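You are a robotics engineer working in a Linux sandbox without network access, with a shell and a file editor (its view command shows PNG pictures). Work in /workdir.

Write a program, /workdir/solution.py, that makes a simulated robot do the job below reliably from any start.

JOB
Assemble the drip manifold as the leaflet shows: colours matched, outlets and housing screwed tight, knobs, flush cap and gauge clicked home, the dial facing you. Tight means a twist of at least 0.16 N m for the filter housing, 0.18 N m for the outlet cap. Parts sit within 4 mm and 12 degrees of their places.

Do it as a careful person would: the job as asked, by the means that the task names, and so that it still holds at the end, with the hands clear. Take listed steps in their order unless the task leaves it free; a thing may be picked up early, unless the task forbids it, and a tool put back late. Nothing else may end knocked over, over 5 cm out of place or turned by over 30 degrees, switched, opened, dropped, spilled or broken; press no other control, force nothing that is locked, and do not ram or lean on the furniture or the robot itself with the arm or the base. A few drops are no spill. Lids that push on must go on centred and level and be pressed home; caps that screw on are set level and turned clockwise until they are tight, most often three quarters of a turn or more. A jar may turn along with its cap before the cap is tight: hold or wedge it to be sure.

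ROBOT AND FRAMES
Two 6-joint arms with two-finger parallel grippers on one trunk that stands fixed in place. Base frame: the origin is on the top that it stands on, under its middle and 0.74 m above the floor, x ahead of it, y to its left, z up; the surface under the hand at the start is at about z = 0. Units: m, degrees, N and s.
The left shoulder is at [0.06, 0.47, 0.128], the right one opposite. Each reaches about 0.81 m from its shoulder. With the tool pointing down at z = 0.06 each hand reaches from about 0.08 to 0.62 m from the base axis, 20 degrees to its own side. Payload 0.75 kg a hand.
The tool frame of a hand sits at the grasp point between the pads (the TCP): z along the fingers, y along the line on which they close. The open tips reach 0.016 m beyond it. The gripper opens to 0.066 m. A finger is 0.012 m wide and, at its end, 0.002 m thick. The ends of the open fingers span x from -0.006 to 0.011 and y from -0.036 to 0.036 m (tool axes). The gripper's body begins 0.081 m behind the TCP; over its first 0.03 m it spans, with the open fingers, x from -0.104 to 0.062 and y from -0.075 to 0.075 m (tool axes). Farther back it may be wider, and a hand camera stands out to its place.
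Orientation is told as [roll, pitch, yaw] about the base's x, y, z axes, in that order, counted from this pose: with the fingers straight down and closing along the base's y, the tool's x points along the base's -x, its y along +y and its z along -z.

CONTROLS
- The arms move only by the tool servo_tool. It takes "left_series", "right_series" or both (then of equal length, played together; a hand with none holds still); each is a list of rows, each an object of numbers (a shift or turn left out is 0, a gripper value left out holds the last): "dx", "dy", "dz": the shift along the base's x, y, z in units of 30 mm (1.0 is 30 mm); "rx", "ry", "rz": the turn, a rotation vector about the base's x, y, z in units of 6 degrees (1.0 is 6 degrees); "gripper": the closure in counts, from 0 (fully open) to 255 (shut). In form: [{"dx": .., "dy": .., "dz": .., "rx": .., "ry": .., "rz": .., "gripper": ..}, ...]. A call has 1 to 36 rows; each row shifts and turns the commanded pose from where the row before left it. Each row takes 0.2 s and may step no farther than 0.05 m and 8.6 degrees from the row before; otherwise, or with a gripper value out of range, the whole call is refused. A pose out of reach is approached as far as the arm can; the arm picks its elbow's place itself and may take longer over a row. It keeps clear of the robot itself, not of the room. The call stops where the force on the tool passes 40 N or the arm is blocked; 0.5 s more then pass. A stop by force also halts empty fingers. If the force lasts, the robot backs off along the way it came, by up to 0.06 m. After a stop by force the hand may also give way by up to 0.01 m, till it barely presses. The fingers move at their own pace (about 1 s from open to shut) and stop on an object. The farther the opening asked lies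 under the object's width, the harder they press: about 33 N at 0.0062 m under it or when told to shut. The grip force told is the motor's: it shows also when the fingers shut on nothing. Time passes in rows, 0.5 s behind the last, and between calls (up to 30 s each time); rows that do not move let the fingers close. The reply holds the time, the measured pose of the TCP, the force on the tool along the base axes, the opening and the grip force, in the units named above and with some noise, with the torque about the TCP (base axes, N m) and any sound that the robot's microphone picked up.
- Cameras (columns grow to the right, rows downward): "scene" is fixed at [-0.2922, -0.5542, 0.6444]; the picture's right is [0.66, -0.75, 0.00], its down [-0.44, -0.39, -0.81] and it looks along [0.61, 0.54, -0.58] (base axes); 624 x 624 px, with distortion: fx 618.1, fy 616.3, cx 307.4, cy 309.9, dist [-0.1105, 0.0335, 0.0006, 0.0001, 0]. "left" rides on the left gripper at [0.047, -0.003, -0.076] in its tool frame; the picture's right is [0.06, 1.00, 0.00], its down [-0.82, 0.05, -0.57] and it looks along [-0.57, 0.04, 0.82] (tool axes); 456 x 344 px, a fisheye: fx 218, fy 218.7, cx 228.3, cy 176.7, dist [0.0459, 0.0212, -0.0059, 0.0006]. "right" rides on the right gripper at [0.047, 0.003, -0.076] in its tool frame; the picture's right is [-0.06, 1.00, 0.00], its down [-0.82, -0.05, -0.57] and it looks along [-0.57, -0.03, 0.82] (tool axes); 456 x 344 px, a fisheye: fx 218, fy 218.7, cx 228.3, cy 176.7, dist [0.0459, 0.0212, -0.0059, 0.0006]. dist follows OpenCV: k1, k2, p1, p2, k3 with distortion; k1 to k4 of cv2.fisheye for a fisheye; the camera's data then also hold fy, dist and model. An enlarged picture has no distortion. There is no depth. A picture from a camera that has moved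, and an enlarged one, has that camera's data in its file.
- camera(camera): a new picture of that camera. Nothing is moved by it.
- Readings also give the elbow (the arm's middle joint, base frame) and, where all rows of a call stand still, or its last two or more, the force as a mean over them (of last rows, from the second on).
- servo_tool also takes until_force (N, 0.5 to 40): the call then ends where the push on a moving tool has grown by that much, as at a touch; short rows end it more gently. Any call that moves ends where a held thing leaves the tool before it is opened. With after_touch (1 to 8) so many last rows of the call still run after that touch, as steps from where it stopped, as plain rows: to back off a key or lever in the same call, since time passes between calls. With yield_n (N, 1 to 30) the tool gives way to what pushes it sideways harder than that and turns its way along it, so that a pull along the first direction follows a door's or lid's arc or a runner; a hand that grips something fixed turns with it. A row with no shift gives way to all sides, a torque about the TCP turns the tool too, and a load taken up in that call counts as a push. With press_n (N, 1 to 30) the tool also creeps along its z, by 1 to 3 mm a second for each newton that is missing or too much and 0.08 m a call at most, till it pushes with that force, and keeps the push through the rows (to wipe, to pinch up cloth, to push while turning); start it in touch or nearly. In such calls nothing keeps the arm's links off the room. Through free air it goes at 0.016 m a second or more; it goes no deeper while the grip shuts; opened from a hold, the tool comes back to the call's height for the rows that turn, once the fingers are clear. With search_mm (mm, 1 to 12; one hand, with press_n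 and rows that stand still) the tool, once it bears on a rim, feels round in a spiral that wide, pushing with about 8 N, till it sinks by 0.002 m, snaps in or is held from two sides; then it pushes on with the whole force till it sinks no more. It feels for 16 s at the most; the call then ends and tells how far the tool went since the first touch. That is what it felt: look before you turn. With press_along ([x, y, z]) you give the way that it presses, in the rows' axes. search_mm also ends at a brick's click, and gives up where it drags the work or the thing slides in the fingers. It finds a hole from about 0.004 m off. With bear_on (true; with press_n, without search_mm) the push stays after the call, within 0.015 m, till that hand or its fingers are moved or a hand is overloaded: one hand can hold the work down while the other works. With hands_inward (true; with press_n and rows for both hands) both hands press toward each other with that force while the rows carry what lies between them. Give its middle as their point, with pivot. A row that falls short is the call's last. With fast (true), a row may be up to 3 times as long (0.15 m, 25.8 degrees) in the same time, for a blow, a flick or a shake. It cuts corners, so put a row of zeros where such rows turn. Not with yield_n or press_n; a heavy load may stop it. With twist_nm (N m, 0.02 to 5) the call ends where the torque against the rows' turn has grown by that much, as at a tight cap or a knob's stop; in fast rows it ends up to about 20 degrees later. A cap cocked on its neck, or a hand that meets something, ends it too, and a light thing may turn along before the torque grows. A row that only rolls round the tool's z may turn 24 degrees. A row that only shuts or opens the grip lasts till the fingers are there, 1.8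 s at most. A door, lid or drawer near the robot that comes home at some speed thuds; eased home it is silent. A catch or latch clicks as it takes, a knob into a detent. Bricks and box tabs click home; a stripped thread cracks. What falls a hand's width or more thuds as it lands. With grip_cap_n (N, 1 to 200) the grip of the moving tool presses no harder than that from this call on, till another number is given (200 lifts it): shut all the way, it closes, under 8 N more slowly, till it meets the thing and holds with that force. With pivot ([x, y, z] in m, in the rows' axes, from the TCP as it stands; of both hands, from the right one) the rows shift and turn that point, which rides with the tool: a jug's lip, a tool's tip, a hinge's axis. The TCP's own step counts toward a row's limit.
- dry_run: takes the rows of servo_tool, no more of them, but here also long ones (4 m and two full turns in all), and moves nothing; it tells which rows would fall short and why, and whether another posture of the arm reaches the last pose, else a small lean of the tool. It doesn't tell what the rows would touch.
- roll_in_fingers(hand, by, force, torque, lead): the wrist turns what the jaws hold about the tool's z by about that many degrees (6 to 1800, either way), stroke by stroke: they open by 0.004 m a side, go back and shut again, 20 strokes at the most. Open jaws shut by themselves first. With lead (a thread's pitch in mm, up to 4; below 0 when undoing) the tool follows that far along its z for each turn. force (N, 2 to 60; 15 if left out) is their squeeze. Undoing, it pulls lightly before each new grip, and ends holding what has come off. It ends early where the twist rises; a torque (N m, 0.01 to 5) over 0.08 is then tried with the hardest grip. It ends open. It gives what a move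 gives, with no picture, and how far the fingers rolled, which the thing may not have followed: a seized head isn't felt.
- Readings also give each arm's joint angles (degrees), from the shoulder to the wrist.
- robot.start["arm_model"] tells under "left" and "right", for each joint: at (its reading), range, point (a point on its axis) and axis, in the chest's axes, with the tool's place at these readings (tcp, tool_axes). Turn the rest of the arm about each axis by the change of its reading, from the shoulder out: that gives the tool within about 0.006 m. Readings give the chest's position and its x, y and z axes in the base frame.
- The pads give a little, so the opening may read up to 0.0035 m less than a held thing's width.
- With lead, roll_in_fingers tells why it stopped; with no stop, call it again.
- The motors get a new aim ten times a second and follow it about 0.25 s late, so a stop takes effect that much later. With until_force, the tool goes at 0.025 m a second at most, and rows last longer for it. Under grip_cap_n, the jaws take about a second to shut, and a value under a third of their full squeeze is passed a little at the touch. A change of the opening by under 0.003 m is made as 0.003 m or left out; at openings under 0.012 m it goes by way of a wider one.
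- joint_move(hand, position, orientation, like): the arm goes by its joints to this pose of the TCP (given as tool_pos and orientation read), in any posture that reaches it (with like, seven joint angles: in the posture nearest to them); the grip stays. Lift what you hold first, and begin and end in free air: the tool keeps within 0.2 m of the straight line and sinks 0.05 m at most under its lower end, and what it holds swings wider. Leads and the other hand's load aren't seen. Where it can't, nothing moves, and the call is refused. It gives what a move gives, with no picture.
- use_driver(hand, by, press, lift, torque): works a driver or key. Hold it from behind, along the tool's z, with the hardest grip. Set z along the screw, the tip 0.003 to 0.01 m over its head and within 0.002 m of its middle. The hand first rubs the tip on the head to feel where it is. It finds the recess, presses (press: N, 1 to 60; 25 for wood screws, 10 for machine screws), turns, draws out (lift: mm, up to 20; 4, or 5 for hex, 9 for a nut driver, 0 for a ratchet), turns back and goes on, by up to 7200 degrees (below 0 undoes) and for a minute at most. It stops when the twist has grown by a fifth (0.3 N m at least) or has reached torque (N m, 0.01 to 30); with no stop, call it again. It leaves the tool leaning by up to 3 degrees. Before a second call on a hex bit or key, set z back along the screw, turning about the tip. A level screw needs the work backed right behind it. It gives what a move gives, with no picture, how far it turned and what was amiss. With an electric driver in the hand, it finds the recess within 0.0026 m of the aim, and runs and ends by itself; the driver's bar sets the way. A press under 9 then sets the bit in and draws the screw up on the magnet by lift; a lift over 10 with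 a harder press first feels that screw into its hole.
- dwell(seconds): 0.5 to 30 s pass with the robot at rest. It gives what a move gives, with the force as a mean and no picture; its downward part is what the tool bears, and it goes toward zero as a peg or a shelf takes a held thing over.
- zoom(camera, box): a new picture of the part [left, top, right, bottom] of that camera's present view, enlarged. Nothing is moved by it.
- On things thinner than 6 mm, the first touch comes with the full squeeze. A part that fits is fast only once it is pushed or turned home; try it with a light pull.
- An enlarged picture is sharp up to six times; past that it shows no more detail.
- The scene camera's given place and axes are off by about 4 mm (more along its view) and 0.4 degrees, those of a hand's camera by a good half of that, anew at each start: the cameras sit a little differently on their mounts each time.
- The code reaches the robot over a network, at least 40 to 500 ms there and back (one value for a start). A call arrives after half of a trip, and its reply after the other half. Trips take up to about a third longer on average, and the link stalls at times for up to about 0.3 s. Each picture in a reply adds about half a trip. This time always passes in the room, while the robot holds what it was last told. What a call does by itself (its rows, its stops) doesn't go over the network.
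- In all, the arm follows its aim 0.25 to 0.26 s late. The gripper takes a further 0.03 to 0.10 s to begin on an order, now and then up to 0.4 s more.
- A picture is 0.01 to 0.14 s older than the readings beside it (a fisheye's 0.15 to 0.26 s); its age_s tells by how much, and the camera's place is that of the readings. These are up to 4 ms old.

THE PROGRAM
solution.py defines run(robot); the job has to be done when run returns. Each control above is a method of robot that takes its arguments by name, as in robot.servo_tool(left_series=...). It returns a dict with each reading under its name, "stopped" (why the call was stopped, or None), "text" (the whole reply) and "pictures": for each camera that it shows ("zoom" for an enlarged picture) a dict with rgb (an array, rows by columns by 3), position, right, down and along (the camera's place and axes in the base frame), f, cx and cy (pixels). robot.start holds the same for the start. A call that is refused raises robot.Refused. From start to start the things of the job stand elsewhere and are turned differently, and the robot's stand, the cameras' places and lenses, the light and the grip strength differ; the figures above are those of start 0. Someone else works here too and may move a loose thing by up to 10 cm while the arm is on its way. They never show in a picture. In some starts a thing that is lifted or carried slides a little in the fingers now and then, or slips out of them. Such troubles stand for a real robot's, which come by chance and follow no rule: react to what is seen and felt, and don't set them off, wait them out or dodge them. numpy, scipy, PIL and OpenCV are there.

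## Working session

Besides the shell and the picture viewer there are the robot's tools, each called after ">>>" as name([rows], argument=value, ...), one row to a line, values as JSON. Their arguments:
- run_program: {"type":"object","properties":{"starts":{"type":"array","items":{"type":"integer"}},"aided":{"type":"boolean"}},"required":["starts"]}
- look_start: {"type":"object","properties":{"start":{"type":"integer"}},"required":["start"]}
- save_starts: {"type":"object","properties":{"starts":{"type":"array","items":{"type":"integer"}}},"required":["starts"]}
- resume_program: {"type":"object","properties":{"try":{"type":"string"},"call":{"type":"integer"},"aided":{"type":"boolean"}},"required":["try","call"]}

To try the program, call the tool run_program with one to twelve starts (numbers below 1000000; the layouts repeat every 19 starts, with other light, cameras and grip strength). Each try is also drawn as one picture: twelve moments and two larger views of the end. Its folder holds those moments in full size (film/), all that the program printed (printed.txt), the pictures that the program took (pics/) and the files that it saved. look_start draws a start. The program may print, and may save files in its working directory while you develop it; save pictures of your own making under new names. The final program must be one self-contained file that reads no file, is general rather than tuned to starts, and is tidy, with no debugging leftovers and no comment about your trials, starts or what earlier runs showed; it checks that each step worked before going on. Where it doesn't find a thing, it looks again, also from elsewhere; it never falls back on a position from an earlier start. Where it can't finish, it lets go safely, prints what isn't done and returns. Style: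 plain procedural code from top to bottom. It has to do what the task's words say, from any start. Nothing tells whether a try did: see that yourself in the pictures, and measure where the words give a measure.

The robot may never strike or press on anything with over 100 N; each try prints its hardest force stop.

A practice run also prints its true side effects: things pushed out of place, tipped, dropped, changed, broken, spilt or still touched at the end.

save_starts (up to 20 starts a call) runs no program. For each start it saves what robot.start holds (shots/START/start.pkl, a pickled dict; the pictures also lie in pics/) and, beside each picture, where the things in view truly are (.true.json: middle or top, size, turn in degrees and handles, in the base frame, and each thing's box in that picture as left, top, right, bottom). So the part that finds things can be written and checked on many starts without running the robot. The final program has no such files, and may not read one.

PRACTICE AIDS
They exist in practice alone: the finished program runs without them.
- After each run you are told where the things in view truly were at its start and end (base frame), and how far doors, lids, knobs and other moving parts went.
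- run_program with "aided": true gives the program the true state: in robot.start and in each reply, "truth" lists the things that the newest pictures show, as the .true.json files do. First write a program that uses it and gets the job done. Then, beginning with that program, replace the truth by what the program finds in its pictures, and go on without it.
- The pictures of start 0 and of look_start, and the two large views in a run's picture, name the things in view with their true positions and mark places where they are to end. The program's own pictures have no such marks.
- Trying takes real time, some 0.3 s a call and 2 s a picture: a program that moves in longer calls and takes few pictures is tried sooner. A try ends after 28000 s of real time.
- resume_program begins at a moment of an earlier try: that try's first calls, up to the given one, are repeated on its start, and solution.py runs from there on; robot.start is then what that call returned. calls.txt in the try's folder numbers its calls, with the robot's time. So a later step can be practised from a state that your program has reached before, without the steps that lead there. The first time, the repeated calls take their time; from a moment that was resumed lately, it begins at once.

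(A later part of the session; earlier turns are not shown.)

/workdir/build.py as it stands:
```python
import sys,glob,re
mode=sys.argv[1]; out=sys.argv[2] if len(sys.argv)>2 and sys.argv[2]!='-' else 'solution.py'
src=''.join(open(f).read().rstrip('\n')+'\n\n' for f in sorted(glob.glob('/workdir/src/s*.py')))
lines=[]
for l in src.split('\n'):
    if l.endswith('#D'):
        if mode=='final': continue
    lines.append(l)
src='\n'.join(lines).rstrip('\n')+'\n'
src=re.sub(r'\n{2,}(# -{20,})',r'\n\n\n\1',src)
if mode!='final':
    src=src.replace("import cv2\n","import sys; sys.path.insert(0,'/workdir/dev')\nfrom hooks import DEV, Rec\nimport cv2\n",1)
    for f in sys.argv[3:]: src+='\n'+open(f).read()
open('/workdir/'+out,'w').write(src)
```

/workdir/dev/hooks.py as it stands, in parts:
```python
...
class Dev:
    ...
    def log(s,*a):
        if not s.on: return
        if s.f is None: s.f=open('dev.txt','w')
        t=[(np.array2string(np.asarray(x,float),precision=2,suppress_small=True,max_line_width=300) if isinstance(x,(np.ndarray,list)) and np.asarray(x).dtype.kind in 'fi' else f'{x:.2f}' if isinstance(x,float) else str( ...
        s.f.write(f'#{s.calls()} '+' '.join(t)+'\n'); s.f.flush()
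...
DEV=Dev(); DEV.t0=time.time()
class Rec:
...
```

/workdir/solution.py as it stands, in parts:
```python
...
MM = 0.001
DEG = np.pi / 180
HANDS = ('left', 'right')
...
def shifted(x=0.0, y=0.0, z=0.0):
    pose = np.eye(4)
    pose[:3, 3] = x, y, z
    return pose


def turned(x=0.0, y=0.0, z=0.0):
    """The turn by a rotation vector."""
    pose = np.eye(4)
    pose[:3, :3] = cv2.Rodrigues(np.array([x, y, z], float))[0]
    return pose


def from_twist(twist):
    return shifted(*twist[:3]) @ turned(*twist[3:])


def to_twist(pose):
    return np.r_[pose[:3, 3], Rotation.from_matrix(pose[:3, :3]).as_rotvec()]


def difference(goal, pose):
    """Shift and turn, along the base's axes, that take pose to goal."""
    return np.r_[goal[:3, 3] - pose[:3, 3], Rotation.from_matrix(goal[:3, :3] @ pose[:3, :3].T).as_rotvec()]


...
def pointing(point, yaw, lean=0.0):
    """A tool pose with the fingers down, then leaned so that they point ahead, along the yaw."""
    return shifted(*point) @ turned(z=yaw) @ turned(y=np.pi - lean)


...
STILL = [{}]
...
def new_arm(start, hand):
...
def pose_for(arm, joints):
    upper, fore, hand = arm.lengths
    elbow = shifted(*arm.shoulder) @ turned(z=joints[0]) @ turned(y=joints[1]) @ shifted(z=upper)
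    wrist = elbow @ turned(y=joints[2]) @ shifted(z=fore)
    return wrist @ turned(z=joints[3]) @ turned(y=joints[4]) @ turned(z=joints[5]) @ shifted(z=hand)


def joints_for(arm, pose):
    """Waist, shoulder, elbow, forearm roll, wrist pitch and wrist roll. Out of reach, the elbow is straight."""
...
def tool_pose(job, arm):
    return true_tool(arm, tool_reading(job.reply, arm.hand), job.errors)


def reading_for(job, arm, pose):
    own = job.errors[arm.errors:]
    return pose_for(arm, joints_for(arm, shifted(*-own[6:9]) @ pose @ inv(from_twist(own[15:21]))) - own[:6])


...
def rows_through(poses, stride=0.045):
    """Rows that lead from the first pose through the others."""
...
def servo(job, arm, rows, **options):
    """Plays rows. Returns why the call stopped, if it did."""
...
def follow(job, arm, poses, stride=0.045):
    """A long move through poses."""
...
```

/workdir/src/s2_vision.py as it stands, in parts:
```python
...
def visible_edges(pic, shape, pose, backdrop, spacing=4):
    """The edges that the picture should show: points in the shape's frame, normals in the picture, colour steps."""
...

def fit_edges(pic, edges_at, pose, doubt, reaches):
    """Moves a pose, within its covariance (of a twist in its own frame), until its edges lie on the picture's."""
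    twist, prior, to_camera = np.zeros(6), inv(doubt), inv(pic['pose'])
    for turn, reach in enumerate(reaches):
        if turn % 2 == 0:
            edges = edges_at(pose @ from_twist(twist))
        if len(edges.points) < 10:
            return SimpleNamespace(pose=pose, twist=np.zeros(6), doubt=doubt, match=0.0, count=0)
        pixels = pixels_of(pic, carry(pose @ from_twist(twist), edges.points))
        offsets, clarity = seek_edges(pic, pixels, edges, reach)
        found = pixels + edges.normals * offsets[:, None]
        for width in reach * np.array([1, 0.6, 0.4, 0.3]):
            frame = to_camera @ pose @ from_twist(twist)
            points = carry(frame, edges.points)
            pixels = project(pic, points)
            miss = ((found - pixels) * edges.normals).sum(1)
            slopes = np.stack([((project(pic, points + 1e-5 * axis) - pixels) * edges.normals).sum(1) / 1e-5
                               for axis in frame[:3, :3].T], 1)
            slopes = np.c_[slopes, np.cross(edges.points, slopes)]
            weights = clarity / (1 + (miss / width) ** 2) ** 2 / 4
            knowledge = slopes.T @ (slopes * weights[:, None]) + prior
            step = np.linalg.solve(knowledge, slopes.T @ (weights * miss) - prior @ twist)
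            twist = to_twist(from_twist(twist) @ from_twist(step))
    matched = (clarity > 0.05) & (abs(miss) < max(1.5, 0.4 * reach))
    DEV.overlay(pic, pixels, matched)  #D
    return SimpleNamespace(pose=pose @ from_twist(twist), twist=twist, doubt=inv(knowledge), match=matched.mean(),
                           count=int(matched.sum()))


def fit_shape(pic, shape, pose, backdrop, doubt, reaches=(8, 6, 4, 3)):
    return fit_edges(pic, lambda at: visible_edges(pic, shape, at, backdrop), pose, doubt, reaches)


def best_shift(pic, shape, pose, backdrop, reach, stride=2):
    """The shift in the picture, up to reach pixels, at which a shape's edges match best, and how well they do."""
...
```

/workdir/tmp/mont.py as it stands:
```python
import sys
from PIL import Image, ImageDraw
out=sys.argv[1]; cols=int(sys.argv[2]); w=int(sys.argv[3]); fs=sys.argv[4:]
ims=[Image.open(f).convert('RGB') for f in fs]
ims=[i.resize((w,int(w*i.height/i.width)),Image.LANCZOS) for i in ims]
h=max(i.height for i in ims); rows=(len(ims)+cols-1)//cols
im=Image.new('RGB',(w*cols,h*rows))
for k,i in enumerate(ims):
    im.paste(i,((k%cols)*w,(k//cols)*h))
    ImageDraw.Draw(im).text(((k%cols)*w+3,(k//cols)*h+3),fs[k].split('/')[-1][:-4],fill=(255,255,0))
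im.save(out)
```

```bash
cd /workdir; cat runs/011_start0/dev.txt | sed 's/  */ /g'
```

```text
#1 arrive t 1.90 off [-5.26 0.81 1.5 ] [-0.4 0.3 0.7] q [ 0.25 -1.01 1.41 -0.41 -0.1 -0.41] F [-18. 1. -3.]
#2 wait t 2.80 off [-4.06 0.78 0.6 ] [-0.4 0.2 0.6] q [ 0.25 -0.8 1.22 -0.4 -0.23 -0.32] F [-17. 0. -2.]
#3 wait t 3.70 off [-3.56 0.72 0.7 ] [-0.4 0.2 0.5] q [ 0.24 -0.68 1.01 -0.4 -0.13 -0.22] F [-16. 0. -2.]
#4 wait t 6.10 off [-2.28 0.49 1.2 ] [-0.4 -0. 0.3] q [ 0.21 -0.56 0.71 -0.4 -0.15 -0.05] F [-18. 0. -4.]
#5 wait t 10.80 off [-1.92 0.29 1.1 ] [-0.4 -0. 0.3] q [ 0.19 -0.47 0.58 -0.4 -0.11 -0.07] F [-11. 0. -2.]
#6 [0. 0. 4. 0. 0. 0.] t 11.90 off [-1.85 0.22 0.4 ] [-0.4 0.1 0.2] q [ 0.18 -0.36 0.53 -0.4 -0.07 0.01] F [-18. 0. -5.]
#7 wait t 12.80 off [-1.42 0.09 1.3 ] [-0.4 -0. 0.2] q [ 0.17 -0.36 0.35 -0.4 0. -0. ] F [-14. -0. -3.]
#8 wait t 13.70 off [-1.35 0.17 1.3 ] [-0.4 -0. 0.2] q [ 0.18 -0.34 0.33 -0.4 0.01 0.01] F [-12. 0. -2.]
#9 wait t 16.10 off [-1.21 0.17 1.2 ] [-0.4 -0. 0.2] q [ 0.18 -0.31 0.29 -0.4 0.02 0.01] F [-11. -0. -2.]
#10 wait t 20.90 off [-0.99 0.11 1. ] [-0.4 0.1 0.2] q [ 0.17 -0.17 0.1 -0.4 0.17 0. ] F [-8. -0. -1.]
#11 [ 0. 0. -8. 0. 0. 0.] t 21.80 off [-0.93 0.18 3.7 ] [-0.4 -0.1 0.2] q [ 0.18 -0.38 -0.07 -0.4 0.35 0.02] F [ 4. -0. 7.]
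#12 wait t 22.80 off [-1.14 0.24 3.2 ] [-0.4 -0. 0.2] q [ 0.19 -0.34 -0.04 -0.4 0.38 0.02] F [4. 0. 5.]
#13 wait t 23.70 off [-1.07 0.17 2.8 ] [-0.4 -0. 0.2] q [ 0.18 -0.31 -0.01 -0.4 0.32 0.02] F [ 4. -0. 5.]
#14 wait t 26.10 off [-1.21 0.31 2.3 ] [-0.4 0.1 0.2] q [ 0.19 -0.25 -0.01 -0.4 0.36 0.03] F [ 2. -0. 4.]
#15 wait t 30.90 off [-1.56 0.09 1.2 ] [-0.4 0.2 0.2] q [ 0.17 -0.23 0.16 -0.4 0.27 0.01] F [ 0. -0. 3.]
#16 [2. 0. 0. 0. 0. 0.] t 31.80 off [-3.56 0.09 1.1 ] [-0.4 0.2 0.2] q [ 0.17 -0.69 0.96 -0.4 -0.07 0.01] F [-18. -0. -4.]
#17 wait t 32.80 off [-3.42 0.09 1.2 ] [-0.4 0.2 0.2] q [ 0.17 -0.66 0.88 -0.4 -0.03 0.01] F [-17. 0. -3.]
#18 wait t 33.80 off [-3.28 0.1 1.2 ] [-0.4 0.2 0.2] q [ 0.17 -0.63 0.83 -0.4 -0. 0.01] F [-16. -0. -3.]
#19 wait t 36.10 off [-2.99 0.11 1.3 ] [-0.4 0.1 0.2] q [ 0.17 -0.65 0.84 -0.4 -0.1 0.01] F [-14. -0. -3.]
#20 wait t 40.80 off [-2.29 0.27 1.1 ] [-0.4 0.1 0.2] q [ 0.19 -0.48 0.6 -0.4 -0.02 0.03] F [-11. 0. -2.]
#21 [-4. 0. 0. 0. 0. 0.] t 41.80 off [-1.12 0.17 -4.2 ] [-0.4 0.8 0.2] q [ 0.18 0.48 -0. -0.41 0.32 0.02] F [11. 0. 4.]
#22 wait t 42.70 off [-1.33 0.1 -4.6 ] [-0.4 0.8 0.2] q [ 0.17 0.45 0.14 -0.41 0.21 0.01] F [11. -0. 4.]
#23 wait t 43.60 off [-1.4 0.16 -4.7 ] [-0.4 0.8 0.2] q [ 0.18 0.43 0.18 -0.41 0.18 0.02] F [11. -0. 4.]
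#24 wait t 46.00 off [-1.55 0.3 -4.9 ] [-0.4 0.9 0.2] q [ 0.2 0.48 0.13 -0.41 0.28 0.04] F [ 9. -0. 3.]
#25 wait t 50.70 off [-1.83 0.29 -5.2 ] [-0.4 0.9 0.2] q [ 0.19 0.43 0.28 -0.41 0.18 0.04] F [ 7. -0. 2.]
#26 [0. 1.5 0. 0. 0. 0. ] t 51.70 off [-1.83 -1.21 -5.2 ] [-0.4 0.9 0.1] q [ 0.02 0.43 0.28 -0.41 0.19 -0.04] F [-0. -0. -0.]
#27 wait t 52.70 off [-1.76 -1.14 -5.1 ] [-0.4 0.9 0.1] q [ 0.03 0.44 0.24 -0.41 0.21 -0.03] F [ 0. -1. -1.]
#28 wait t 53.60 off [-1.76 -1.14 -5.1 ] [-0.4 0.9 0.1] q [ 0.03 0.44 0.24 -0.41 0.21 -0.03] F [ 0. -1. -0.]
#29 wait t 56.00 off [-1.7 -0.92 -5. ] [-0.4 0.8 0.1] q [ 0.06 0.38 0.33 -0.41 0.09 -0. ] F [ 0. -0. -0.]
#30 wait t 60.70 off [-1.64 -0.71 -4.8 ] [-0.4 0.8 0.1] q [ 0.08 0.38 0.28 -0.41 0.13 0.02] F [ 0. -0. -0.]
#31 [ 0. -3. 0. 0. 0. 0.] t 61.70 off [-1.68 1.65 -4.9 ] [-0.4 0.8 0.1] q [ 0.35 0.37 0.32 -0.41 0.1 0.29] F [13. 1. 4.]
#32 wait t 62.60 off [-1.82 1.51 -5. ] [-0.4 0.8 0.1] q [ 0.33 0.34 0.39 -0.41 0.07 0.28] F [11. 1. 4.]
#33 wait t 63.50 off [-1.96 1.5 -5.1 ] [-0.4 0.9 0.1] q [ 0.33 0.39 0.32 -0.41 0.18 0.27] F [11. 1. 3.]
#34 wait t 65.90 off [-2.03 1.43 -5.2 ] [-0.4 0.8 0. ] q [ 0.32 0.3 0.5 -0.41 -0. 0.37] F [2. 0. 0.]
#35 wait t 70.60 off [-1.88 1.15 -5. ] [-0.4 0.8 0. ] q [ 0.29 0.33 0.41 -0.41 0.06 0.33] F [ 0. 0. -1.]
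#36 [0. 0. 0. 0. 1. 0.] t 71.60 off [-2.61 -0.22 -2.2 ] [-0.8 0.1 0.01] q [ 0.29 -0.47 1.23 -0.8 -0.66 0.36] F [-16. -0. -5.]
#37 wait t 72.60 off [-2.89 -0.23 -1.9 ] [-0.8 0.2 0.02] q [ 0.29 -0.47 1.16 -0.8 -0.49 0.36] F [-15. 0. -4.]
#38 wait t 73.50 off [-2.75 -0.22 -1.8 ] [-0.8 0.1 0.01] q [ 0.29 -0.52 1.22 -0.8 -0.61 0.36] F [-14. 0. -4.]
#39 wait t 75.80 off [-2.4 -0.14 -1.5 ] [-0.8 0.1 0.01] q [ 0.3 -0.44 1.04 -0.8 -0.5 0.37] F [-12. 0. -3.]
#40 wait t 80.60 off [-2.12 -0.13 -1.3 ] [-0.7 0.1 0.01] q [ 0.26 -0.38 0.9 -0.7 -0.42 0.32] F [-9. 0. -2.]
```

```bash
cd /workdir; cat > exp/e4.py <<'E'
def run(robot):
    robot=Rec(robot); start=robot.start
    job=SimpleNamespace(robot=robot,reply=start,arms=[new_arm(start,h) for h in HANDS],errors=np.zeros(45),doubt=np.eye(45))
    arm=job.arms[0]; rng=np.random.default_rng(0)
    goal=pointing([.40,.10,.12],-30*DEG,0); Rz=turned(z=47*DEG)[:3,:3]
    servo(job,arm,rows_through([tool_pose(job,arm),goal])); c=joints_for(arm,goal)
    def js(ds,still=0,**k):
        nonlocal c
        ps=[pose_for(arm,c)]+[pose_for(arm,c+d) for d in ds]
        servo(job,arm,rows_through(ps)+STILL*still,**k); c=c+ds[-1]
    def err(g): e=difference(tool_pose(job,arm),g); return np.r_[Rz@e[:3]/MM,Rz@e[3:]/DEG]
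    for name,W,n,hold in(('A',[1,4,2.2,1.2,-1.6,1.2],1,1),('B',[1,4,2.2,1.2,-1.6,1.2],3,1),('C',[1.5,5,3,2,-2.5,2],2,2)):
        W=np.array(W)*DEG; g=goal
        for i in range(9):
            if i>=3: g=shifted(*rng.normal(0,.7,2)*MM)@goal
            d=joints_for(arm,reading_for(job,arm,g))-joints_for(arm,tool_pose(job,arm))
            js([d-W]*(1+hold)+[d-W*(1-(k+1)/n) for k in range(n)],1); e=err(g)
            if i%3==2:
                servo(job,arm,STILL*8); DEV.log(name,e,'later',err(g))
            else: DEV.log(name,e)
        for k in range(3):
            js([np.eye(6)[1]*.6*DEG]); DEV.log('   down',err(g))
        js([np.eye(6)[1]*-1.8*DEG])
E
python build.py dev solution.py exp/e4.py
```

```text
(no output)
```

>>> run_program(starts=[0])

```text
start 0: the program ran to its end; ended at 91 s after 49 calls; force stops 0; side effects: none; picture: runs/012_start0/film.png
truly, at the start (base frame, m): drip manifold middle [0.393, -0.001, 0.039], turned -90.0 degrees; filter screen middle [0.238, 0.164, 0.029], turned 63.0 degrees; flow insert middle [0.109, -0.04, 0.013], turned -79.0 degrees; line marker middle [0.321, -0.298, 0.056], turned -89.0 degrees; flow insert middle [0.256, 0.053, 0.013], turned 61.0 degrees; line marker middle [0.413, -0.297, 0.056], turned -89.0 degrees; flow insert middle [0.17, -0.149, 0.013], turned 24.0 degrees; line marker middle [0.275, -0.299, 0.056], turned -89.0 degrees; flow insert middle [0.155, 0.226, 0.013], turned -161.0 degrees; line marker middle [0.367, -0.298, 0.056], turned -89.0 degrees; filter housing middle [0.459, 0.347, 0.025], turned -21.0 degrees; pressure gauge middle [0.264, 0.279, 0.01], turned -160.0 degrees; outlet cap middle [0.267, 0.444, 0.021], turned -105.0 degrees; valve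 knob middle [0.214, 0.109, 0.008], turned -3.0 degrees; outlet cap middle [0.357, 0.376, 0.021], turned -61.0 degrees; valve knob middle [0.3, -0.387, 0.008], turned 165.0 degrees
truly, at the end (base frame, m): drip manifold middle [0.393, -0.001, 0.039], turned -90.0 degrees; filter screen middle [0.238, 0.164, 0.029], turned 63.0 degrees; flow insert middle [0.109, -0.04, 0.013], turned -79.0 degrees; line marker middle [0.321, -0.298, 0.056], turned -89.0 degrees; flow insert middle [0.256, 0.053, 0.013], turned 61.0 degrees; line marker middle [0.413, -0.297, 0.056], turned -89.0 degrees; flow insert middle [0.17, -0.149, 0.013], turned 24.0 degrees; line marker middle [0.275, -0.299, 0.056], turned -89.0 degrees; flow insert middle [0.155, 0.226, 0.013], turned -161.0 degrees; line marker middle [0.367, -0.298, 0.056], turned -89.0 degrees; filter housing middle [0.459, 0.347, 0.025], turned -21.0 degrees; pressure gauge middle [0.264, 0.279, 0.01], turned -160.0 degrees; outlet cap middle [0.267, 0.444, 0.021], turned -105.0 degrees; valve knob middle [0.214, 0.109, 0.008], turned -3.0 degrees; outlet cap middle [0.357, 0.376, 0.021], turned -61.0 degrees; valve knob middle [0.3, -0.387, 0.008], turned 165.0 degrees
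```

```bash
cd /workdir; cat runs/012_start0/dev.txt | sed 's/  */ /g'
```

```text
#2 A [ 6.06 -3.47 2.4 -0.06 -0.85 -0.4 ]
#3 A [-0.35 -0.22 -0.7 0.06 -0.19 0. ]
#5 A [ 0.9 -1.38 1.4 -0.15 0.16 -0.1 ] later [ 0.67 -1.04 0.7 -0.09 0.29 -0. ]
#6 A [-0.47 -0.23 2.1 0.03 -0.1 -0.1 ]
#7 A [-0.26 -0.24 -1.1 -0.12 0.07 -0.1 ]
#9 A [-0.39 -0.35 0.3 -0. 0. 0. ] later [-0.55 0.07 -0.5 -0.03 0.1 -0. ]
#10 A [ 0.17 0.09 0.9 0.18 -0.26 -0.2 ]
#11 A [ 0.49 0.21 -0.9 -0.06 0.19 0.2 ]
#13 A [ 0.32 0.16 -0.5 0.03 -0.1 0.1 ] later [ 0.25 0.23 -1.4 -0. -0. 0.1 ]
#14 down [ 0.02 0.85 -6.3 0.04 0.54 0.1 ]
#15 down [ -0.55 0.84 -10.5 0.02 0.95 0.1 ]
#16 down [ -1.33 0.88 -15.1 0.07 1.49 0.19]
#18 B [ 2.04 -1.63 15.5 -0.01 -1.68 -0.31]
#19 B [-2.56 0.34 -0.9 -0.13 -0.25 0.3 ]
#21 B [ 1.15 -0.53 0.5 0.17 0.47 -0.3 ] later [ 0.93 -0.32 -0.1 0.27 0.5 -0.2 ]
#22 B [ 0.53 0.64 -0.2 -0.29 -0.09 0.1 ]
#23 B [-0.94 -0.26 1.4 -0.13 -0.25 -0. ]
#25 B [ 0.27 1.64 -0.5 0.29 0.09 -0.1 ] later [-0.15 1.48 -1.1 0.35 0.21 -0.1 ]
#26 B [ 0.99 -1.04 2.4 -0.23 -0.28 -0. ]
#27 B [-1.41 0.75 0.9 0.07 0.12 -0. ]
#29 B [ 0.03 -0.48 -0.8 -0.1 -0.03 -0.1 ] later [-0.47 -0.43 -2. -0.03 0.1 -0.1 ]
#30 down [-0.63 -0.01 -9. -0.07 0.92 -0. ]
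#31 down [ -0.56 0.21 -13.8 -0.06 1.24 -0. ]
#32 down [ -0.79 0.69 -19.5 -0.05 1.87 -0.01]
#34 C [ 1.49 -2.07 17.3 -0.17 -2.15 0.39]
#35 C [-0.2 -0.22 -1. -0.06 0.19 -0.2 ]
#37 C [ 0.23 -0.63 1.5 0.07 0.12 -0.1 ] later [ 0.08 -0.35 0.2 0.04 0.22 -0.1 ]
#38 C [ 1.29 -1.93 2.3 0.15 -0.48 -0. ]
#39 C [-2.4 1.45 -0.7 -0.22 0.04 0.1 ]
#41 C [ 1.54 -0.04 -0.7 -0.1 -0.03 0.2 ] later [ 1.18 0.02 -1.6 -0.03 0.1 0.2 ]
#42 C [-0.69 0.79 3.1 0.04 0.22 -0.3 ]
#43 C [ 1.3 1.13 -3.5 0.03 -0.1 -0. ]
#45 C [-0.74 -1.02 -0.2 0.12 -0.07 0.1 ] later [-1.1 -0.96 -0.9 0.1 0.03 0.1 ]
#46 down [-0.97 -0.67 -5.7 0.04 0.54 0.1 ]
#47 down [ -1.33 -0.47 -10.3 0.09 1.07 0.1 ]
#48 down [ -2.04 -0.49 -14.2 0.13 1.61 0.09]
```

```bash
cd /workdir; python - <<'E'
s=open('src/s2_vision.py').read()
s=s.replace('''def fit_edges(pic, edges_at, pose, doubt, reaches):
    """Moves a pose, within its covariance (of a twist in its own frame), until its edges lie on the picture's."""
    twist, prior, to_camera = np.zeros(6), inv(doubt), inv(pic['pose'])
    for turn, reach in enumerate(reaches):
        if turn % 2 == 0:
            edges = edges_at(pose @ from_twist(twist))
''','''def fit_shape(pic, shape, pose, backdrop, doubt, reaches=(8, 6, 4, 3), guess=None):
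    """Moves a pose, within its covariance (of a twist in its own frame), until the edges lie on the picture's."""
    twist = np.zeros(6) if guess is None else to_twist(inv(pose) @ guess)
    prior, to_camera = inv(doubt), inv(pic['pose'])
    for turn, reach in enumerate(reaches):
        if turn % 2 == 0:
            edges = visible_edges(pic, shape, pose @ from_twist(twist), backdrop)
''')
s=s.replace('''def fit_shape(pic, shape, pose, backdrop, doubt, reaches=(8, 6, 4, 3)):
    return fit_edges(pic, lambda at: visible_edges(pic, shape, at, backdrop), pose, doubt, reaches)


''','')
open('src/s2_vision.py','w').write(s)
E
cat > exp/e5.py <<'E'
def run(robot):
    robot=Rec(robot); start=robot.start
    job=SimpleNamespace(robot=robot,reply=start,arms=[new_arm(start,h) for h in HANDS],errors=np.zeros(45),doubt=np.eye(45))
    out=[]
    for arm in job.arms:
        other=job.arms[arm is job.arms[0]]; s=arm.side
        follow(job,other,[pointing([.3,-.5*s,.26],0,0)])
        for x,y,z,yaw,lean in ((.36,.14,.23,0,0),(.20,.17,.24,0,-15),(.30,.36,.24,0,-15),(.43,.33,.22,0,0),(.38,.12,.17,-90,0),(.32,.10,.16,-45,25),(.36,.12,.17,50,0)):
            follow(job,arm,[pointing([x,y*s,z],yaw*s*DEG,lean*DEG)]); 
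            p=robot.camera(camera=arm.hand)['pictures'][arm.hand]; out.append((arm.hand,job.reply,p))
    import pickle; pickle.dump((start,out),open('views.pkl','wb'))
E
python build.py dev solution.py exp/e5.py
```

```text
(no output)
```

>>> run_program(starts=[1,3,6,9,13])

```text
start 1: the program ran to its end; ended at 38 s after 30 calls; force stops 0; side effects: none; picture: runs/013_start1/film.png
truly, at the start (base frame, m): drip manifold middle [0.409, -0.049, 0.039], turned -93.0 degrees; filter screen middle [0.19, 0.264, 0.029], turned 37.0 degrees; flow insert middle [0.41, 0.24, 0.013], turned -82.0 degrees; line marker middle [0.395, -0.376, 0.056], turned -104.0 degrees; flow insert middle [0.499, 0.397, 0.013], turned -147.0 degrees; line marker middle [0.485, -0.399, 0.056], turned -104.0 degrees; flow insert middle [0.171, 0.059, 0.013], turned 87.0 degrees; line marker middle [0.351, -0.365, 0.056], turned -104.0 degrees; flow insert middle [0.263, 0.103, 0.013], turned 46.0 degrees; line marker middle [0.44, -0.388, 0.056], turned -104.0 degrees; filter housing middle [0.318, 0.359, 0.025], turned -170.0 degrees; flush cap middle [0.564, 0.234, 0.008], turned 78.0 degrees; pressure gauge middle [0.537, 0.303, 0.01], turned -56.0 degrees; outlet cap middle [0.153, 0.16, 0.021], turned -104.0 degrees; valve knob middle [0.259, -0.151, 0.008], turned -165.0 degrees; outlet cap middle [0.28, 0.045, 0.021], turned 65.0 degrees
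truly, at the end (base frame, m): drip manifold middle [0.409, -0.049, 0.039], turned -93.0 degrees; filter screen middle [0.19, 0.264, 0.029], turned 37.0 degrees; flow insert middle [0.41, 0.24, 0.013], turned -82.0 degrees; line marker middle [0.395, -0.376, 0.056], turned -104.0 degrees; flow insert middle [0.499, 0.397, 0.013], turned -147.0 degrees; line marker middle [0.485, -0.399, 0.056], turned -104.0 degrees; flow insert middle [0.171, 0.059, 0.013], turned 87.0 degrees; line marker middle [0.351, -0.365, 0.056], turned -104.0 degrees; flow insert middle [0.263, 0.103, 0.013], turned 46.0 degrees; line marker middle [0.44, -0.388, 0.056], turned -104.0 degrees; filter housing middle [0.318, 0.359, 0.025], turned -170.0 degrees; flush cap middle [0.564, 0.234, 0.008], turned 78.0 degrees; pressure gauge middle [0.537, 0.303, 0.01], turned -56.0 degrees; outlet cap middle [0.153, 0.16, 0.021], turned -104.0 degrees; valve knob middle [0.259, -0.151, 0.008], turned -165.0 degrees; outlet cap middle [0.28, 0.045, 0.021], turned 65.0 degrees

start 3: the program ran to its end; ended at 46 s after 30 calls; force stops 0; side effects: none; picture: runs/013_start3/film.png
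truly, at the start (base frame, m): drip manifold middle [0.416, 0.012, 0.039], turned -91.0 degrees; filter screen middle [0.196, 0.237, 0.029], turned 50.0 degrees; flow insert middle [0.301, -0.093, 0.013], turned -123.0 degrees; line marker middle [0.289, -0.354, 0.056], turned -86.0 degrees; flow insert middle [0.363, 0.294, 0.013], turned -71.0 degrees; line marker middle [0.381, -0.347, 0.056], turned -86.0 degrees; flow insert middle [0.306, -0.03, 0.013], turned -68.0 degrees; line marker middle [0.243, -0.357, 0.056], turned -86.0 degrees; flow insert middle [0.239, -0.251, 0.013], turned 1.0 degrees; line marker middle [0.335, -0.351, 0.056], turned -86.0 degrees; filter housing middle [0.443, 0.295, 0.025], turned -140.0 degrees; flush cap middle [0.535, 0.312, 0.008], turned 105.0 degrees; pressure gauge middle [0.182, -0.175, 0.01], turned 156.0 degrees; outlet cap middle [0.089, 0.3, 0.021], turned -8.0 degrees; valve knob middle [0.193, -0.077, 0.008], turned 14.0 degrees; outlet cap middle [0.282, 0.298, 0.021], turned -127.0 degrees
truly, at the end (base frame, m): drip manifold middle [0.416, 0.012, 0.039], turned -91.0 degrees; filter screen middle [0.196, 0.237, 0.029], turned 50.0 degrees; flow insert middle [0.301, -0.093, 0.013], turned -123.0 degrees; line marker middle [0.289, -0.354, 0.056], turned -86.0 degrees; flow insert middle [0.363, 0.294, 0.013], turned -71.0 degrees; line marker middle [0.381, -0.347, 0.056], turned -86.0 degrees; flow insert middle [0.306, -0.03, 0.013], turned -68.0 degrees; line marker middle [0.243, -0.357, 0.056], turned -86.0 degrees; flow insert middle [0.239, -0.251, 0.013], turned 1.0 degrees; line marker middle [0.335, -0.351, 0.056], turned -86.0 degrees; filter housing middle [0.443, 0.295, 0.025], turned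 -140.0 degrees; flush cap middle [0.535, 0.312, 0.008], turned 105.0 degrees; pressure gauge middle [0.182, -0.175, 0.01], turned 156.0 degrees; outlet cap middle [0.089, 0.3, 0.021], turned -8.0 degrees; valve knob middle [0.193, -0.077, 0.008], turned 14.0 degrees; outlet cap middle [0.282, 0.298, 0.021], turned -127.0 degrees

start 6: the program ran to its end; ended at 38 s after 30 calls; force stops 0; side effects: none; picture: runs/013_start6/film.png
truly, at the start (base frame, m): drip manifold middle [0.384, 0.036, 0.039], turned -90.0 degrees; filter screen middle [0.39, 0.42, 0.029], turned -110.0 degrees; flow insert middle [0.202, -0.142, 0.013], turned 159.0 degrees; line marker middle [0.385, -0.297, 0.056], turned -89.0 degrees; flow insert middle [0.15, 0.213, 0.013], turned 104.0 degrees; line marker middle [0.477, -0.295, 0.056], turned -89.0 degrees; flow insert middle [0.196, 0.108, 0.013], turned 169.0 degrees; line marker middle [0.339, -0.298, 0.056], turned -89.0 degrees; flow insert middle [0.229, 0.318, 0.013], turned -103.0 degrees; line marker middle [0.431, -0.296, 0.056], turned -89.0 degrees; filter housing middle [0.219, 0.419, 0.025], turned -102.0 degrees; flush cap middle [0.274, 0.117, 0.008], turned -87.0 degrees; pressure gauge middle [0.122, 0.306, 0.01], turned 143.0 degrees; outlet cap middle [0.067, 0.219, 0.021], turned 160.0 degrees; valve knob middle [0.256, -0.147, 0.008], turned -158.0 degrees; outlet cap middle [0.264, 0.044, 0.021], turned -109.0 degrees
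truly, at the end (base frame, m): drip manifold middle [0.384, 0.036, 0.039], turned -90.0 degrees; filter screen middle [0.39, 0.42, 0.029], turned -110.0 degrees; flow insert middle [0.202, -0.142, 0.013], turned 159.0 degrees; line marker middle [0.385, -0.297, 0.056], turned -89.0 degrees; flow insert middle [0.15, 0.213, 0.013], turned 104.0 degrees; line marker middle [0.477, -0.295, 0.056], turned -89.0 degrees; flow insert middle [0.196, 0.108, 0.013], turned 169.0 degrees; line marker middle [0.339, -0.298, 0.056], turned -89.0 degrees; flow insert middle [0.229, 0.318, 0.013], turned -103.0 degrees; line marker middle [0.431, -0.296, 0.056], turned -89.0 degrees; filter housing middle [0.219, 0.419, 0.025], turned -102.0 degrees; flush cap middle [0.274, 0.117, 0.008], turned -87.0 degrees; pressure gauge middle [0.122, 0.306, 0.01], turned 143.0 degrees; outlet cap middle [0.067, 0.219, 0.021], turned 160.0 degrees; valve knob middle [0.256, -0.147, 0.008], turned -158.0 degrees; outlet cap middle [0.264, 0.044, 0.021], turned -109.0 degrees

start 9: the program ran to its end; ended at 42 s after 30 calls; force stops 0; side effects: none; picture: runs/013_start9/film.png
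truly, at the start (base frame, m): drip manifold middle [0.434, -0.014, 0.039], turned -90.0 degrees; filter screen middle [0.264, 0.038, 0.029], turned -149.0 degrees; flow insert middle [0.274, -0.022, 0.013], turned 84.0 degrees; line marker middle [0.364, -0.331, 0.056], turned -94.0 degrees; flow insert middle [0.106, 0.194, 0.013], turned 8.0 degrees; line marker middle [0.455, -0.337, 0.056], turned -94.0 degrees; flow insert middle [0.218, -0.345, 0.013], turned -93.0 degrees; line marker middle [0.318, -0.328, 0.056], turned -94.0 degrees; flow insert middle [0.207, 0.295, 0.013], turned -5.0 degrees; line marker middle [0.409, -0.334, 0.056], turned -94.0 degrees; filter housing middle [0.381, 0.282, 0.025], turned -108.0 degrees; flush cap middle [0.219, 0.118, 0.008], turned 83.0 degrees; pressure gauge middle [0.497, 0.284, 0.01], turned 106.0 degrees; outlet cap middle [0.217, -0.074, 0.021], turned -87.0 degrees; valve knob middle [0.268, 0.093, 0.008], turned 45.0 degrees; outlet cap middle [0.417, 0.368, 0.021], turned 44.0 degrees
truly, at the end (base frame, m): drip manifold middle [0.434, -0.014, 0.039], turned -90.0 degrees; filter screen middle [0.264, 0.038, 0.029], turned -149.0 degrees; flow insert middle [0.274, -0.022, 0.013], turned 84.0 degrees; line marker middle [0.364, -0.331, 0.056], turned -94.0 degrees; flow insert middle [0.106, 0.194, 0.013], turned 8.0 degrees; line marker middle [0.455, -0.337, 0.056], turned -94.0 degrees; flow insert middle [0.218, -0.345, 0.013], turned -93.0 degrees; line marker middle [0.318, -0.328, 0.056], turned -94.0 degrees; flow insert middle [0.207, 0.295, 0.013], turned -5.0 degrees; line marker middle [0.409, -0.334, 0.056], turned -94.0 degrees; filter housing middle [0.381, 0.282, 0.025], turned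 -108.0 degrees; flush cap middle [0.219, 0.118, 0.008], turned 83.0 degrees; pressure gauge middle [0.497, 0.284, 0.01], turned 106.0 degrees; outlet cap middle [0.217, -0.074, 0.021], turned -87.0 degrees; valve knob middle [0.268, 0.093, 0.008], turned 45.0 degrees; outlet cap middle [0.417, 0.368, 0.021], turned 44.0 degrees

start 13: the program ran to its end; ended at 41 s after 30 calls; force stops 0; side effects: none; picture: runs/013_start13/film.png
truly, at the start (base frame, m): drip manifold middle [0.434, -0.014, 0.039], turned -90.0 degrees; filter screen middle [0.177, 0.208, 0.029], turned -157.0 degrees; flow insert middle [0.288, -0.066, 0.013], turned -93.0 degrees; line marker middle [0.47, -0.379, 0.056], turned -86.0 degrees; flow insert middle [0.181, -0.108, 0.013], turned 130.0 degrees; line marker middle [0.562, -0.373, 0.056], turned -86.0 degrees; flow insert middle [0.199, -0.218, 0.013], turned 57.0 degrees; line marker middle [0.424, -0.382, 0.056], turned -86.0 degrees; flow insert middle [0.322, -0.338, 0.013], turned -147.0 degrees; line marker middle [0.516, -0.376, 0.056], turned -86.0 degrees; filter housing middle [0.241, 0.365, 0.025], turned -37.0 degrees; flush cap middle [0.471, 0.388, 0.008], turned 178.0 degrees; pressure gauge middle [0.099, 0.131, 0.01], turned -81.0 degrees; outlet cap middle [0.317, -0.13, 0.021], turned -148.0 degrees; valve knob middle [0.185, 0.11, 0.008], turned -58.0 degrees; outlet cap middle [0.487, 0.285, 0.021], turned -133.0 degrees
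truly, at the end (base frame, m): drip manifold middle [0.434, -0.014, 0.039], turned -90.0 degrees; filter screen middle [0.177, 0.208, 0.029], turned -157.0 degrees; flow insert middle [0.288, -0.066, 0.013], turned -93.0 degrees; line marker middle [0.47, -0.379, 0.056], turned -86.0 degrees; flow insert middle [0.181, -0.108, 0.013], turned 130.0 degrees; line marker middle [0.562, -0.373, 0.056], turned -86.0 degrees; flow insert middle [0.199, -0.218, 0.013], turned 57.0 degrees; line marker middle [0.424, -0.382, 0.056], turned -86.0 degrees; flow insert middle [0.322, -0.338, 0.013], turned -147.0 degrees; line marker middle [0.516, -0.376, 0.056], turned -86.0 degrees; filter housing middle [0.241, 0.365, 0.025], turned -37.0 degrees; flush cap middle [0.471, 0.388, 0.008], turned 178.0 degrees; pressure gauge middle [0.099, 0.131, 0.01], turned -81.0 degrees; outlet cap middle [0.317, -0.13, 0.021], turned -148.0 degrees; valve knob middle [0.185, 0.11, 0.008], turned -58.0 degrees; outlet cap middle [0.487, 0.285, 0.021], turned -133.0 degrees
```

```bash
cd /workdir; python tmp/mont.py tmp/a.png 4 456 $(ls runs/013_start1/pics/*.png | tail -14 | sed -n '1p;2p;3p;4p;8p;9p;10p;11p') $(ls runs/013_start3/pics/*.png | tail -14 | sed -n '2p;5p;9p;14p') $(ls runs/013_start9/pics/*.png | tail -14 | sed -n '2p;6p;9p;11p') $(ls runs/013_start13/pics/*.png | tail -14 | sed -n '2p;4p;9p;11p')
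```

```text
(no output)
```

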